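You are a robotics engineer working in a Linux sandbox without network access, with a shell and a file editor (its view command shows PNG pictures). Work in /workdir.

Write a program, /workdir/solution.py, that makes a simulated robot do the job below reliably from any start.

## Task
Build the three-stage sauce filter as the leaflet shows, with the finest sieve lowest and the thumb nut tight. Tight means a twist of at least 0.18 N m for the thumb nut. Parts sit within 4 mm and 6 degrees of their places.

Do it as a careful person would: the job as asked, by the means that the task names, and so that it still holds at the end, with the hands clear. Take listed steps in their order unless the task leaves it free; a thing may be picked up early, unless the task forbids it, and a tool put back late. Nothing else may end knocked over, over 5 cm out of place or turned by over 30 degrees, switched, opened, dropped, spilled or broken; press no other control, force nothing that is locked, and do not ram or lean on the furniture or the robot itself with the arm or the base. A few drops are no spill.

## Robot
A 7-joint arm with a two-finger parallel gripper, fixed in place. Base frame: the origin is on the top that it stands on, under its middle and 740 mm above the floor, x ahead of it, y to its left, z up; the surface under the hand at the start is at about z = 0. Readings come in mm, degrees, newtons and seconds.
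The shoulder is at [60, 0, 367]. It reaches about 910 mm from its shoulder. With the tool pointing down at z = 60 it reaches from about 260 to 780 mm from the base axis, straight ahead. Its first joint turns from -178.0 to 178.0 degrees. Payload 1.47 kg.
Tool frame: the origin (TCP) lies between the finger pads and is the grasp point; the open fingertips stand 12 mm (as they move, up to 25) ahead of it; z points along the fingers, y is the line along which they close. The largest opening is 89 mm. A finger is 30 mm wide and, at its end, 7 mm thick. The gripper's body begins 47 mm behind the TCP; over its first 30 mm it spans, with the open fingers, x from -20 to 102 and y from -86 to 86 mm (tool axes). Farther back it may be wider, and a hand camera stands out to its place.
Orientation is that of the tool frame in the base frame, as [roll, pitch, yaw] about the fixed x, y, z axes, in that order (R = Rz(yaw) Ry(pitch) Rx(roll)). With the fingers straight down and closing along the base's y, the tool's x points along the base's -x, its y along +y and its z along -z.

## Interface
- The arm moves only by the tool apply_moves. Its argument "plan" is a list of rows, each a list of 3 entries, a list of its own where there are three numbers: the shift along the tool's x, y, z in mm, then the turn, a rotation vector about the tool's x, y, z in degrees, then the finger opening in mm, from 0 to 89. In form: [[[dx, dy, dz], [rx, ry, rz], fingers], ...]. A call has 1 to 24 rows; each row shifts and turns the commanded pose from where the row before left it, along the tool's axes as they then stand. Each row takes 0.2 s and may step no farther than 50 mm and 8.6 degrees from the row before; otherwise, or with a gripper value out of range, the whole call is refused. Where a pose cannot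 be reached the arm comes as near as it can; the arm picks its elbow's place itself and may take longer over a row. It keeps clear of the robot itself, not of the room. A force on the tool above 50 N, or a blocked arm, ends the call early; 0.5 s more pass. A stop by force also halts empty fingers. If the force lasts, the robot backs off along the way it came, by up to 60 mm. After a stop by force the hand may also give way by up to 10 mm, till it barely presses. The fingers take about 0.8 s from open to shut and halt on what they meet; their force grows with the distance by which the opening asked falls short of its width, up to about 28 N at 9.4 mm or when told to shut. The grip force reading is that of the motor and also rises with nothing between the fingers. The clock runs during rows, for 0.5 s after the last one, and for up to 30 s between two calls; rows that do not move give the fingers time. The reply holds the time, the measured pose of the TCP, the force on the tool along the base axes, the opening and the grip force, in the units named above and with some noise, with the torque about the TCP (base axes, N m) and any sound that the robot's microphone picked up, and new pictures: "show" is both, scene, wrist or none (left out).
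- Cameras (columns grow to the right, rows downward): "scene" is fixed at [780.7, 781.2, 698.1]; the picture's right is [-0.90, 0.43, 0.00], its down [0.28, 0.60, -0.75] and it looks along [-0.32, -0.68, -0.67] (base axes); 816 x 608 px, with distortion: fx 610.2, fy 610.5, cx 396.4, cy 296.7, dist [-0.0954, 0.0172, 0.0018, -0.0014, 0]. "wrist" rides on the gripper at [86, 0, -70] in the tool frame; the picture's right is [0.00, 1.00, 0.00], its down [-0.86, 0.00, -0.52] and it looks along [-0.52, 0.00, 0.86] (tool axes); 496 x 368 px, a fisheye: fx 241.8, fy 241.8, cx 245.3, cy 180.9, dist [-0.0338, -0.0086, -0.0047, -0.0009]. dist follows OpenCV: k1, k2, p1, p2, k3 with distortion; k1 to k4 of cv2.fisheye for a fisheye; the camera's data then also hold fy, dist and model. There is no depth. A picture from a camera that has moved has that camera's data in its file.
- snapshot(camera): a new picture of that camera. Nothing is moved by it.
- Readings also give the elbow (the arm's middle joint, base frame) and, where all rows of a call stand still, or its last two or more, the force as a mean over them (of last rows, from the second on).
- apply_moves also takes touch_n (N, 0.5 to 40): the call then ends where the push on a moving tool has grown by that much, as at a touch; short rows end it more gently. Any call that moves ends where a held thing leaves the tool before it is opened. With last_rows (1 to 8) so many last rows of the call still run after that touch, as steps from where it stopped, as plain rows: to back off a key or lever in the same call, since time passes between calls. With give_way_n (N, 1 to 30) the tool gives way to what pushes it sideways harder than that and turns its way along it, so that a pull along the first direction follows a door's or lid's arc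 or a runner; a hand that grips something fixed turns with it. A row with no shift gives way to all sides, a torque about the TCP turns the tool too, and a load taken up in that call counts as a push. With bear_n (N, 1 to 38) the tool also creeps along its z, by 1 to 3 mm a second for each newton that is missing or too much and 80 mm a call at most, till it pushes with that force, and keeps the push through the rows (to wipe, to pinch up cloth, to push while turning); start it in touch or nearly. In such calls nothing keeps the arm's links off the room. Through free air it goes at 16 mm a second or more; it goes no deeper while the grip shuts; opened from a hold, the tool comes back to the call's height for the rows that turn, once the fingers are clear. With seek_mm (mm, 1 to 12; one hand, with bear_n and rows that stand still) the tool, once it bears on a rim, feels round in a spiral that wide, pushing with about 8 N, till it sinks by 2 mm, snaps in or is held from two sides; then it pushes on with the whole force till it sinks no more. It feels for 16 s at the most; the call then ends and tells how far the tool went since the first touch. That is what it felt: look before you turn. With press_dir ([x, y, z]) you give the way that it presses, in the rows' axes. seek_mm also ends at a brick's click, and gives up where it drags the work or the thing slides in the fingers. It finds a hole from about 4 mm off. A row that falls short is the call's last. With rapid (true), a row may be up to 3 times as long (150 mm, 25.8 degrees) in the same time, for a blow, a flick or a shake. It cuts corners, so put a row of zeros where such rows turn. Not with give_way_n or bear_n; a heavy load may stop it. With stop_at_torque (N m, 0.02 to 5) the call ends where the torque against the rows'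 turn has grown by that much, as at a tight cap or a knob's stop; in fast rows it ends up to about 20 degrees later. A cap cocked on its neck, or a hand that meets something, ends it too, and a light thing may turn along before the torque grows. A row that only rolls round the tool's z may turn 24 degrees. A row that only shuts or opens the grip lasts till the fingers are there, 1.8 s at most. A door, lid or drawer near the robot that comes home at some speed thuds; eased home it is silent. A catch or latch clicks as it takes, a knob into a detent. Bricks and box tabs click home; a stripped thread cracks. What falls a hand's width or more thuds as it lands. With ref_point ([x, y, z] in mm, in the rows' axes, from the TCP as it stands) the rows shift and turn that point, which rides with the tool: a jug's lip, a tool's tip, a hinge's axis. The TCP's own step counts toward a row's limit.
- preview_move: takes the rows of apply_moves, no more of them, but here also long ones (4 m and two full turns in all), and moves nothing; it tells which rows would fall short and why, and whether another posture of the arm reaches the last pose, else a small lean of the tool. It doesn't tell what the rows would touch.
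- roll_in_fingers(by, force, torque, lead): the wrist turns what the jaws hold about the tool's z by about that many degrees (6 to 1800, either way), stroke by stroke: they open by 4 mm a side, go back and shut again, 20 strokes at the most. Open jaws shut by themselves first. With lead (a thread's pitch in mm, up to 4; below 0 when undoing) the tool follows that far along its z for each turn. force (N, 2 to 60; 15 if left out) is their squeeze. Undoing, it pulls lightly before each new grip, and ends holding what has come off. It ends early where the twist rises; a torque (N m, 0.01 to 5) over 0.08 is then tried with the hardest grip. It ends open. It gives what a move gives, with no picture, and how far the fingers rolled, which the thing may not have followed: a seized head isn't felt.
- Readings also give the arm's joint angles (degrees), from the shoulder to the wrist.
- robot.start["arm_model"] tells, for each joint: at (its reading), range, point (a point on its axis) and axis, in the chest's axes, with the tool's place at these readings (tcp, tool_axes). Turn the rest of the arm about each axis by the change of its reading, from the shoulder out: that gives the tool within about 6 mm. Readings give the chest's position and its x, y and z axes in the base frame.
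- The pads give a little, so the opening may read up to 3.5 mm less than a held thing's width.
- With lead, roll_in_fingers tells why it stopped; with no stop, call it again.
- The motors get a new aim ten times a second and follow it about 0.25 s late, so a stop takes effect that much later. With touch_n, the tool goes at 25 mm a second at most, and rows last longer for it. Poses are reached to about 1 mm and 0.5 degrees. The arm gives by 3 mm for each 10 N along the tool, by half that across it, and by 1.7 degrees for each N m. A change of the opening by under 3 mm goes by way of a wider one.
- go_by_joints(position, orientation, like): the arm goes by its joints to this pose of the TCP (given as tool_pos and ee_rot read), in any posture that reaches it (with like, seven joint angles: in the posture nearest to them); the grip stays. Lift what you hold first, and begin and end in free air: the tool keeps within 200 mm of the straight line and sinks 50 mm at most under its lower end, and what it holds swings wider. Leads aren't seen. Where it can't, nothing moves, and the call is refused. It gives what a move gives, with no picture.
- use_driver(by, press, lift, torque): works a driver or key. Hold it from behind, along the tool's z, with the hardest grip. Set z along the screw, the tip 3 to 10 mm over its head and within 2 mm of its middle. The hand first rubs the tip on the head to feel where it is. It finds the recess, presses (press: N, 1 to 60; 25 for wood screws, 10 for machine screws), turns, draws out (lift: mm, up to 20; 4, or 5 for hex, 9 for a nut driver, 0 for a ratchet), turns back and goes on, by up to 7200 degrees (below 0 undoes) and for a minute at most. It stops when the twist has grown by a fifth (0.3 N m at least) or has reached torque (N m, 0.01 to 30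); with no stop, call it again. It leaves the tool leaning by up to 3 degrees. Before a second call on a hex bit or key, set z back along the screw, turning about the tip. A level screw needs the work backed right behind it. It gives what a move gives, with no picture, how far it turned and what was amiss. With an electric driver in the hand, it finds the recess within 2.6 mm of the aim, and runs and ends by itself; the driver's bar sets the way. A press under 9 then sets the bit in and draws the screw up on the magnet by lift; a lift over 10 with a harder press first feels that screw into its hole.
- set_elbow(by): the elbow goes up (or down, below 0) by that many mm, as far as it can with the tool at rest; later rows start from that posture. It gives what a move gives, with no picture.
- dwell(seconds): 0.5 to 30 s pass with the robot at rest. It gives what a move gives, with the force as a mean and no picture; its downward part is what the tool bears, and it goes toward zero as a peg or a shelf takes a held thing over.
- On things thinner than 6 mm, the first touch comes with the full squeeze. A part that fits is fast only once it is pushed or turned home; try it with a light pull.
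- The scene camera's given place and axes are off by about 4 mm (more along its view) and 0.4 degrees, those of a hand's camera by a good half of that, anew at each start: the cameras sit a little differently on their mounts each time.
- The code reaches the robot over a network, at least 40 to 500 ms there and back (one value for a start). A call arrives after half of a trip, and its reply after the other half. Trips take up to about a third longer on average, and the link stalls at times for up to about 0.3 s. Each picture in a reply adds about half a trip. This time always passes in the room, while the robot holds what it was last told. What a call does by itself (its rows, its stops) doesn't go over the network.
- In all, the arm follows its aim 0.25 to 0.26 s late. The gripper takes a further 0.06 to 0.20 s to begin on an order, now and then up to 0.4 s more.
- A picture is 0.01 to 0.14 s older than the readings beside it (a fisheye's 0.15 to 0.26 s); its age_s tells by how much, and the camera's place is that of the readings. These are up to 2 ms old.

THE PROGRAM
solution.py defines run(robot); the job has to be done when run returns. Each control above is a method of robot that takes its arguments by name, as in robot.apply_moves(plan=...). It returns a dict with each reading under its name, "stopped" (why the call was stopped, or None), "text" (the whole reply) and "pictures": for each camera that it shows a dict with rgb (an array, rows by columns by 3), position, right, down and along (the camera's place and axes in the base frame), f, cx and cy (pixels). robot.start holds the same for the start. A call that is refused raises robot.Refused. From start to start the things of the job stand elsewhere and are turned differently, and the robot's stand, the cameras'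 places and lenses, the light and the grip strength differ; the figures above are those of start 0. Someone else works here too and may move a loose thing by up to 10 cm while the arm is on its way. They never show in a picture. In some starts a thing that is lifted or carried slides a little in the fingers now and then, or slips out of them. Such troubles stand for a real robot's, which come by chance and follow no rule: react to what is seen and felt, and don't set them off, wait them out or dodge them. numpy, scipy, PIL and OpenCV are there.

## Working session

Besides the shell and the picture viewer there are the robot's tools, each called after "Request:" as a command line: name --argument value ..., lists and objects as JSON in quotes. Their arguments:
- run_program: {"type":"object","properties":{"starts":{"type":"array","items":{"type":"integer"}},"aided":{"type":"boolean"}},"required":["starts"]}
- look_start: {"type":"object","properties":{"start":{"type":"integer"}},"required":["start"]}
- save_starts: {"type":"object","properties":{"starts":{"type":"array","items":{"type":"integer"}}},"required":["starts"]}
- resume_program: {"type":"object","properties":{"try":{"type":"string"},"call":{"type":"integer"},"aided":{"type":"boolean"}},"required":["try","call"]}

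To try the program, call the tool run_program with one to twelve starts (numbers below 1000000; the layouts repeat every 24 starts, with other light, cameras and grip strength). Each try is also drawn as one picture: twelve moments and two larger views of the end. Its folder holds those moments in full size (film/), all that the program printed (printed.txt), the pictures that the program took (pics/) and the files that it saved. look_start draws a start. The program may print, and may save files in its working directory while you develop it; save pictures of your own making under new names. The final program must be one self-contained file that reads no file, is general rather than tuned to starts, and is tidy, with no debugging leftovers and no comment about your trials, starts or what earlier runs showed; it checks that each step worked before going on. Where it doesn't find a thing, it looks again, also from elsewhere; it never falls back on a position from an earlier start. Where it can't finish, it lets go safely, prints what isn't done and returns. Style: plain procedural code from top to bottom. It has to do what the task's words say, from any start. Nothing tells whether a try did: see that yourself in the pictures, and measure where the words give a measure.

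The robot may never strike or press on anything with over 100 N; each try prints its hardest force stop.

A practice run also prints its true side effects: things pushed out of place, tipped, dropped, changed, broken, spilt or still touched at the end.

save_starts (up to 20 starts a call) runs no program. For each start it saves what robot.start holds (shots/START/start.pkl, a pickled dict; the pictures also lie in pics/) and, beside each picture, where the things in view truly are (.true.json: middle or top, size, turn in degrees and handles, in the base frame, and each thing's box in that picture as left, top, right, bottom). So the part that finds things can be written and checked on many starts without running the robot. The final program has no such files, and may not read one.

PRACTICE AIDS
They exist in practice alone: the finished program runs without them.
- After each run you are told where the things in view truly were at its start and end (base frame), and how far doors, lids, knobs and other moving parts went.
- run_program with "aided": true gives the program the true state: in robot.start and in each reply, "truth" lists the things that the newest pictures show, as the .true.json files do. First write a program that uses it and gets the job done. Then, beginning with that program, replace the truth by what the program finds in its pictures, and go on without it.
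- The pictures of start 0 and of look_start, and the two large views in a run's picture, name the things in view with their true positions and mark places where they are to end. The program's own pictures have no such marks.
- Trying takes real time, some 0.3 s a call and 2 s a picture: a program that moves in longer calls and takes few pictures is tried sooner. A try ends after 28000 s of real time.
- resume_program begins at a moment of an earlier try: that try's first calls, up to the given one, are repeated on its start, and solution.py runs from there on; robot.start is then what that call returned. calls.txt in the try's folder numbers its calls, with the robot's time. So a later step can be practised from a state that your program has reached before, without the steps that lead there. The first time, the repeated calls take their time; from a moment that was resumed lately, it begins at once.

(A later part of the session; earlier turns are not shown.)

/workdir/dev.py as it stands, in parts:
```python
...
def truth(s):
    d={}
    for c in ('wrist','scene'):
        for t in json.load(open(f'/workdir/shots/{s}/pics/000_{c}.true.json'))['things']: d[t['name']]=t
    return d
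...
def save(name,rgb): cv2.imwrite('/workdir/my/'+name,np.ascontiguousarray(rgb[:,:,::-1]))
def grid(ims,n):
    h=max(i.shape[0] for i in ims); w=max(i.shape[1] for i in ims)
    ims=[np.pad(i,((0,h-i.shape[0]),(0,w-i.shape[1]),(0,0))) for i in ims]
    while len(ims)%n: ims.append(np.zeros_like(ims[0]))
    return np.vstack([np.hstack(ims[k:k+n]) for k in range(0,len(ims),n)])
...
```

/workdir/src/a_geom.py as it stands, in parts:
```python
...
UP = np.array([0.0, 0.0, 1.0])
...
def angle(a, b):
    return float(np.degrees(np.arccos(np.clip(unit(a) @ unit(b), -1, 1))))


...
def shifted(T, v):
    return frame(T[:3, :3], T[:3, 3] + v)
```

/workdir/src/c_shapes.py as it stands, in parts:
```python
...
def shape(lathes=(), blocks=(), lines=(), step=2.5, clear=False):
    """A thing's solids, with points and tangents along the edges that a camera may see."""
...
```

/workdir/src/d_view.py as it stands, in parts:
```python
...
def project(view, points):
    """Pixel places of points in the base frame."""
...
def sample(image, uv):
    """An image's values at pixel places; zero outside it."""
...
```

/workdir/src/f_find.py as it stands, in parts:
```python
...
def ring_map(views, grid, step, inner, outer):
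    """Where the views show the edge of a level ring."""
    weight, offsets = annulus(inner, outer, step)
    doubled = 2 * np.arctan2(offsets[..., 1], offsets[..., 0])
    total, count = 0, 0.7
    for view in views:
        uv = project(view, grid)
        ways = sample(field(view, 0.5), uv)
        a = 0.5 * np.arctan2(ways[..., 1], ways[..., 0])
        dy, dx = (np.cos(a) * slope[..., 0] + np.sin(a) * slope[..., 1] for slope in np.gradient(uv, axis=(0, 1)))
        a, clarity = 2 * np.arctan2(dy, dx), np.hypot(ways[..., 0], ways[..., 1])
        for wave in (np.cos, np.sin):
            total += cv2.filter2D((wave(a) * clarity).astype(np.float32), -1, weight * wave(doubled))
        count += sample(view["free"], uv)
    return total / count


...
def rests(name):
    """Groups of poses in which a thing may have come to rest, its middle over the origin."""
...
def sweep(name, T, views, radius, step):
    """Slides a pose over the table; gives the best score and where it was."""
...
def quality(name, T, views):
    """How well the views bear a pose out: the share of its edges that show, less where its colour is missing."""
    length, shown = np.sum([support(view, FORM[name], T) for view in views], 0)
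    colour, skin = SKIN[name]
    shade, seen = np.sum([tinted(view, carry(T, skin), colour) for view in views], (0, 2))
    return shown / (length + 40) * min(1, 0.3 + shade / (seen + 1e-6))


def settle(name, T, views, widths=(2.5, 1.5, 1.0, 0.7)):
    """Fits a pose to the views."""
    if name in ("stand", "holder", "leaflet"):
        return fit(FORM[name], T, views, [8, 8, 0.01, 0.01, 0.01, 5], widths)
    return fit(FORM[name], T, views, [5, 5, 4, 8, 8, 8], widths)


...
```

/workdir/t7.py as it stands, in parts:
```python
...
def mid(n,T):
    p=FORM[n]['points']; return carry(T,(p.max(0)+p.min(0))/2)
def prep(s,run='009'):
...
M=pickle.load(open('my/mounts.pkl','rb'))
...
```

View /workdir/my/a.png

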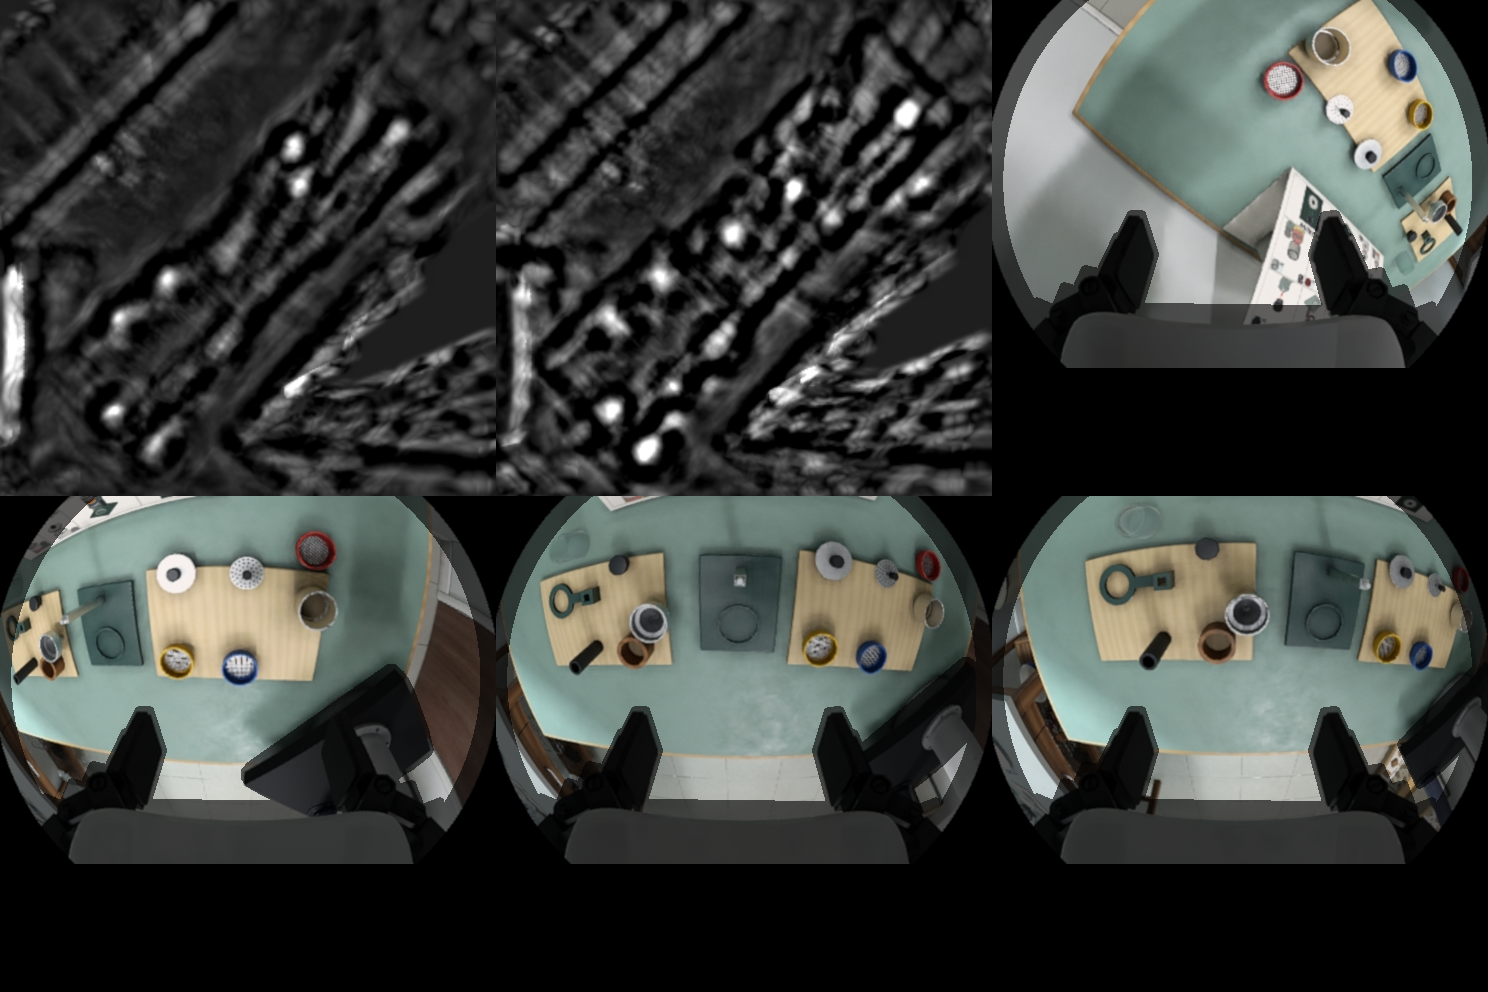

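```bash
cd /workdir; python3 - <<'E'
s=open('src/f_find.py').read()
s=s.replace('''        count += sample(view["free"], uv)
    return total / count''','''        count += cv2.filter2D(sample(view["free"], uv), -1, weight)
    return total / count''').replace("total, count = 0, 0.7","total, count = 0, 1.0")
open('src/f_find.py','w').write(s)
E
export OMP_NUM_THREADS=1 OPENBLAS_NUM_THREADS=1; (python3 t7.py "[0,1,4,6,8,10]" > o1.txt 2>&1 & python3 t7.py "[11,13,14,16,19]" > o2.txt 2>&1; wait); cat o1.txt o2.txt | grep -v mounts | sed 's/ [0-9]*s / /g'
```

```text
start 0 [-3.7   3.81 -1.29]
   stand 0.47 2mm 0d | leaflet 0.59  | blue 0.56 1mm 0d | yellow 0.50 3mm 1d | red 0.55 2mm 1d | sleeve 0.61 2mm 0d | arm 0.61 1mm 0d | lid 0.55 2mm 0d | plate 0.45 3mm 0d | nut 0.56 1mm 9d | noholder 0.21 | funnel 0.61 1mm 1d | cup 0.54 2mm 2d | jar 0.54 0mm 0d 4s
start 1 [ 1.47  2.79 -5.11]
   stand 0.47 3mm 0d | leaflet 0.51 [-7.  3. -0.] | blue 0.55 2mm 1d | yellow 0.50 3mm 1d | red 0.52 3mm 5d | sleeve 0.64 2mm 1d | arm 0.59 1mm 1d | lid 0.67 2mm 1d | plate 0.54 1mm 0d | nut 0.53 2mm 3d | holder 0.58 [587. 348.  10.] | funnel 0.55 1mm 1d | cup 0.50 1mm 1d | jar 0.38 2mm 4d 4s
start 4 [-4.13  2.78 -1.05]
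   stand 0.48 2mm 0d | leaflet 0.50 [ 6.  1. -0.] | blue 0.60 1mm 1d | yellow 0.51 2mm 1d | red 0.58 1mm 1d | sleeve 0.70 1mm -0d | arm 0.55 2mm -0d | lid 0.67 1mm 3d | plate 0.44 1mm 5d | nut 0.56 2mm 2d | noholder 0.15 | funnel 0.54 2mm 1d | cup 0.50 1mm 1d | jar 0.45 2mm 1d 4s
start 6 [-0.06 -0.69 -0.64]
   stand 0.45 3mm 0d | leaflet 0.63  | blue 0.53 4mm 2d | yellow 0.52 4mm 2d | red 0.54 2mm 2d | sleeve 0.59 1mm 1d | arm 0.60 1mm 0d | lid 0.62 2mm 2d | plate 0.51 1mm 1d | nut 0.36 5mm -48d BAD | noholder 0.20 | funnel 0.57 1mm 1d | cup 0.50 1mm 1d | jar 0.53 1mm 0d 4s
start 8 [ 2.39  2.03 -2.09]
   stand 0.45 3mm 0d | leaflet 0.20 [-40.  32.   0.] | blue 0.45 2mm 10d | yellow 0.48 5mm 3d | red 0.58 3mm 2d | sleeve 0.57 1mm 1d | arm 0.37 4mm -1d | lid 0.70 2mm 1d | plate 0.52 2mm 2d | nut 0.23 568mm -46d BAD | noholder 0.15 | funnel 0.54 1mm 1d | cup 0.46 1mm 3d | jar 0.50 2mm 1d 4s
start 10 [ 0.21 -1.12 -2.6 ]
   stand 0.42 2mm 0d | leaflet 0.64 [-0. -0. -0.] | blue 0.60 3mm 1d | yellow 0.52 3mm 1d | red 0.60 2mm 1d | sleeve 0.52 0mm 1d | arm 0.55 2mm 2d | lid 0.56 2mm 1d | plate 0.57 1mm 1d | nut 0.38 1mm 6d | holder 0.71 [322. -62.  10.] | funnel 0.53 1mm 0d | cup 0.49 1mm 3d | jar 0.46 2mm 2d 4s
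start 11 [0.85 2.83 0.09]
   stand 0.49 2mm 0d | leaflet 0.45 [ 4. -1. -0.] | blue 0.56 3mm 3d | yellow 0.57 2mm 1d | red 0.57 1mm 1d | sleeve 0.47 1mm 0d | arm 0.62 1mm 1d | lid 0.71 1mm 2d | plate 0.58 1mm 0d | nut 0.54 2mm 1d | noholder 0.25 | funnel 0.58 1mm 0d | cup 0.46 2mm 4d | jar 0.50 1mm 1d 4s
start 13 [-2.44 -0.98  0.61]
   stand 0.46 3mm 0d | leaflet 0.67  | blue 0.55 3mm 1d | yellow 0.54 3mm 1d | red 0.62 2mm 0d | sleeve 0.39 7mm 2d BAD | arm 0.52 2mm 1d | lid 0.70 2mm 2d | plate 0.49 3mm 0d | nut 0.57 2mm 3d | noholder 0.15 | funnel 0.56 1mm 1d | cup 0.54 2mm 1d | jar 0.48 1mm 1d 4s
start 14 [ 2.06 -1.95 -3.66]
   stand 0.49 3mm 0d | leaflet 0.59  | blue 0.56 4mm 1d | yellow 0.55 1mm 4d | red 0.61 2mm 1d | sleeve 0.69 1mm 0d | arm 0.56 2mm -1d | lid 0.70 1mm 2d | plate 0.50 1mm 1d | nut 0.60 2mm 5d | noholder 0.16 | funnel 0.61 1mm 1d | cup 0.55 2mm 5d | jar 0.25 251mm -9d BAD
start 16 [-2.96  0.73 -4.4 ]
   stand 0.48 2mm 0d | leaflet 0.65 [ 1. -0. -0.] | blue 0.51 3mm 3d | yellow 0.51 3mm 2d | red 0.56 3mm 2d | sleeve 0.38 1mm 0d | arm 0.46 3mm -3d | lid 0.66 1mm 2d | plate 0.54 2mm 4d | nut 0.47 2mm 11d BAD | noholder 0.18 | funnel 0.60 1mm 1d | cup 0.45 1mm 1d | jar 0.59 1mm 0d 4s
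start 19 [-0.36 -1.29  2.72]
   stand 0.51 2mm 0d | leaflet 0.65  | blue 0.49 2mm 1d | yellow 0.56 2mm 0d | red 0.54 1mm 1d | sleeve 0.61 1mm 0d | arm 0.59 1mm 0d | lid 0.65 1mm 1d | plate 0.58 1mm 2d | nut 0.37 1mm 5d | holder 0.77 [516. 276.  10.] | funnel 0.61 1mm 0d | cup 0.46 2mm 2d | jar 0.48 1mm 0d 4s
```

```bash
cd /workdir; export OMP_NUM_THREADS=1; cat > t8.py <<'E'
from t7 import *
ims=[]
for s,n in ((14,'catch jar'),(6,'thumb nut'),(8,'thumb nut'),(16,'thumb nut'),(13,'long sleeve')):
    W,Sc,aim=prep(s); t=truth(s)[n]; c=np.array(t['centre']); print(s,t['centre'],t['tilt'],t['foot_top_z'])
    row=[]
    for v in W+Sc[1:2]:
        uv=project(v,c); d=np.linalg.norm(v['T'][:3,3]-c); r=int(75*v['f'][0]/d)
        x,y=np.clip(uv.astype(int),0,[v['rgb'].shape[1],v['rgb'].shape[0]]); im=np.pad(v['rgb'],((90,90),(90,90),(0,0)))[y+90-r:y+90+r,x+90-r:x+90+r]
        ims.append(cv2.resize((255*(im/255.)**.7).astype(np.uint8),(260,260),interpolation=cv2.INTER_CUBIC))
save('a.png',grid(ims,5))
E
python3 t8.py
```

```text
14 [716.0, 237.0, 38.0] 16 [-4.0, 79.0]
6 [506.0, 59.0, 15.0] 63 [-9.0, 40.0]
8 [649.0, 223.0, 17.0] 94 [-8.0, 42.0]
16 [566.0, 90.0, 12.0] 0 [0.0, 23.0]
13 [409.0, -131.0, 24.0] 73 [0.0, 49.0]
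```

View /workdir/my/a.png

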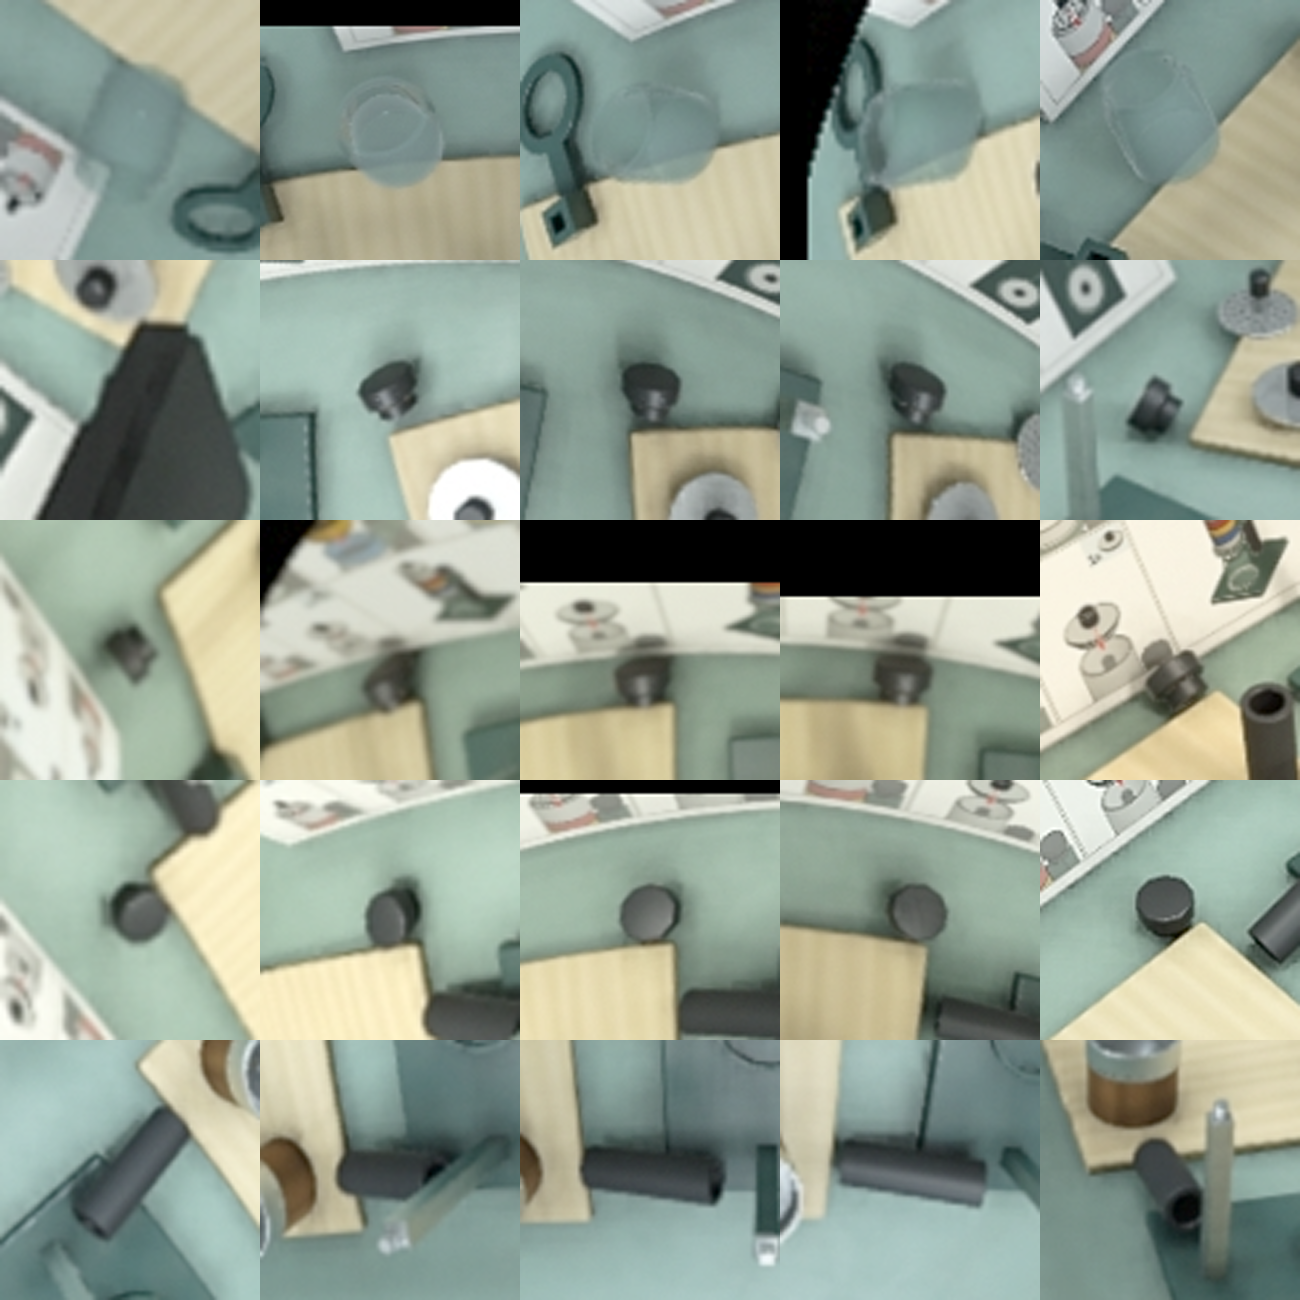

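```bash
cd /workdir; export OMP_NUM_THREADS=1 OPENBLAS_NUM_THREADS=1; python3 t7.py "[14]" d 2>&1 | grep -e '  jar' | cut -c1-110 | head -20; cat > t8.py <<'E'
from t7 import *
W,Sc,aim=prep(14); V=W+Sc[2:3]; V[-1]['T']=V[-1]['told']@M[14,'scene']
for T in rests('jar')[1]:
    s,T=sweep('jar',shifted(T,[716,237,0]),V,12,3); T=settle('jar',T,V,(3.5,2.5,1.5,1,.7)); print(round(s,2),round(quality('jar',T,V),2),mid('jar',T),angle(T[:3,2],UP))
E
python3 t8.py
```

```text
    jar 2 [477. 148.  -0.] 0.24 0.25 [478. 148.  13.] 7
    jar 16 [477. 148.  -0.] 0.28 0.23 [478. 147.  12.] 15
    jar 16 [477. 148.  -0.] 0.26 0.23 [478. 147.  12.] 15
    jar 16 [477. 148.  -0.] 0.26 0.23 [478. 147.  12.] 15
    jar 2 [258. 135.  -0.] 0.1 0.13 [260. 131.  11.] 3
    jar 16 [258. 135.  -0.] 0.1 0.12 [257. 113.  11.] 19
    jar 16 [258. 135.  -0.] 0.1 0.11 [252. 142.   9.] 14
    jar 16 [258. 135.  -0.] 0.09 0.11 [251. 142.   7.] 15
    jar 2 [619. 194.  -0.] 0.2 0.17 [618. 195.   2.] 5
    jar 16 [619. 194.  -0.] 0.21 0.17 [614. 193.   2.] 9
    jar 16 [619. 194.  -0.] 0.2 0.17 [614. 193.   2.] 8
    jar 16 [619. 194.  -0.] 0.18 0.16 [621. 196.   7.] 6
    jar 2 [815. 270.  -0.] 0.09 0.09 [815. 268.   4.] 4
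    jar 16 [815. 270.  -0.] 0.11 0.08 [820. 263.   8.] 11
    jar 16 [815. 270.  -0.] 0.11 0.09 [831. 271.   8.] 22
    jar 16 [815. 270.  -0.] 0.1 0.09 [815. 268.   4.] 5
0.3 0.33 [716.92 236.4   37.15] 17.29141331005163
0.35 0.33 [716.95 236.43  37.07] 17.29969409159591
0.29 0.33 [716.97 236.5   36.99] 17.201334143502077
0.23 0.34 [716.98 236.47  37.03] 17.185988410863512
0.23 0.19 [723.3  232.42  32.13] 4.586549545573241
0.22 0.18 [722.06 232.34  33.05] 2.5204525039439822
0.24 0.31 [716.01 236.64  37.92] 14.597549889640444
0.25 0.33 [716.89 236.42  37.19] 17.11843094500317
0.26 0.33 [716.86 236.39  37.38] 17.20430541412388
0.35 0.33 [716.93 236.44  37.23] 17.35705971333918
0.27 0.34 [716.96 236.49  37.12] 17.248596415421467
0.19 0.18 [721.95 232.22  33.72] 2.517700646014383
0.18 0.13 [720.2  225.78  38.83] 13.340990842836774
0.17 0.18 [727.22 232.24  31.38] 9.562721386984053
0.16 0.17 [724.06 232.16  32.31] 15.47881228358998
0.19 0.26 [713.3  235.84  39.54] 12.89965541947048
```

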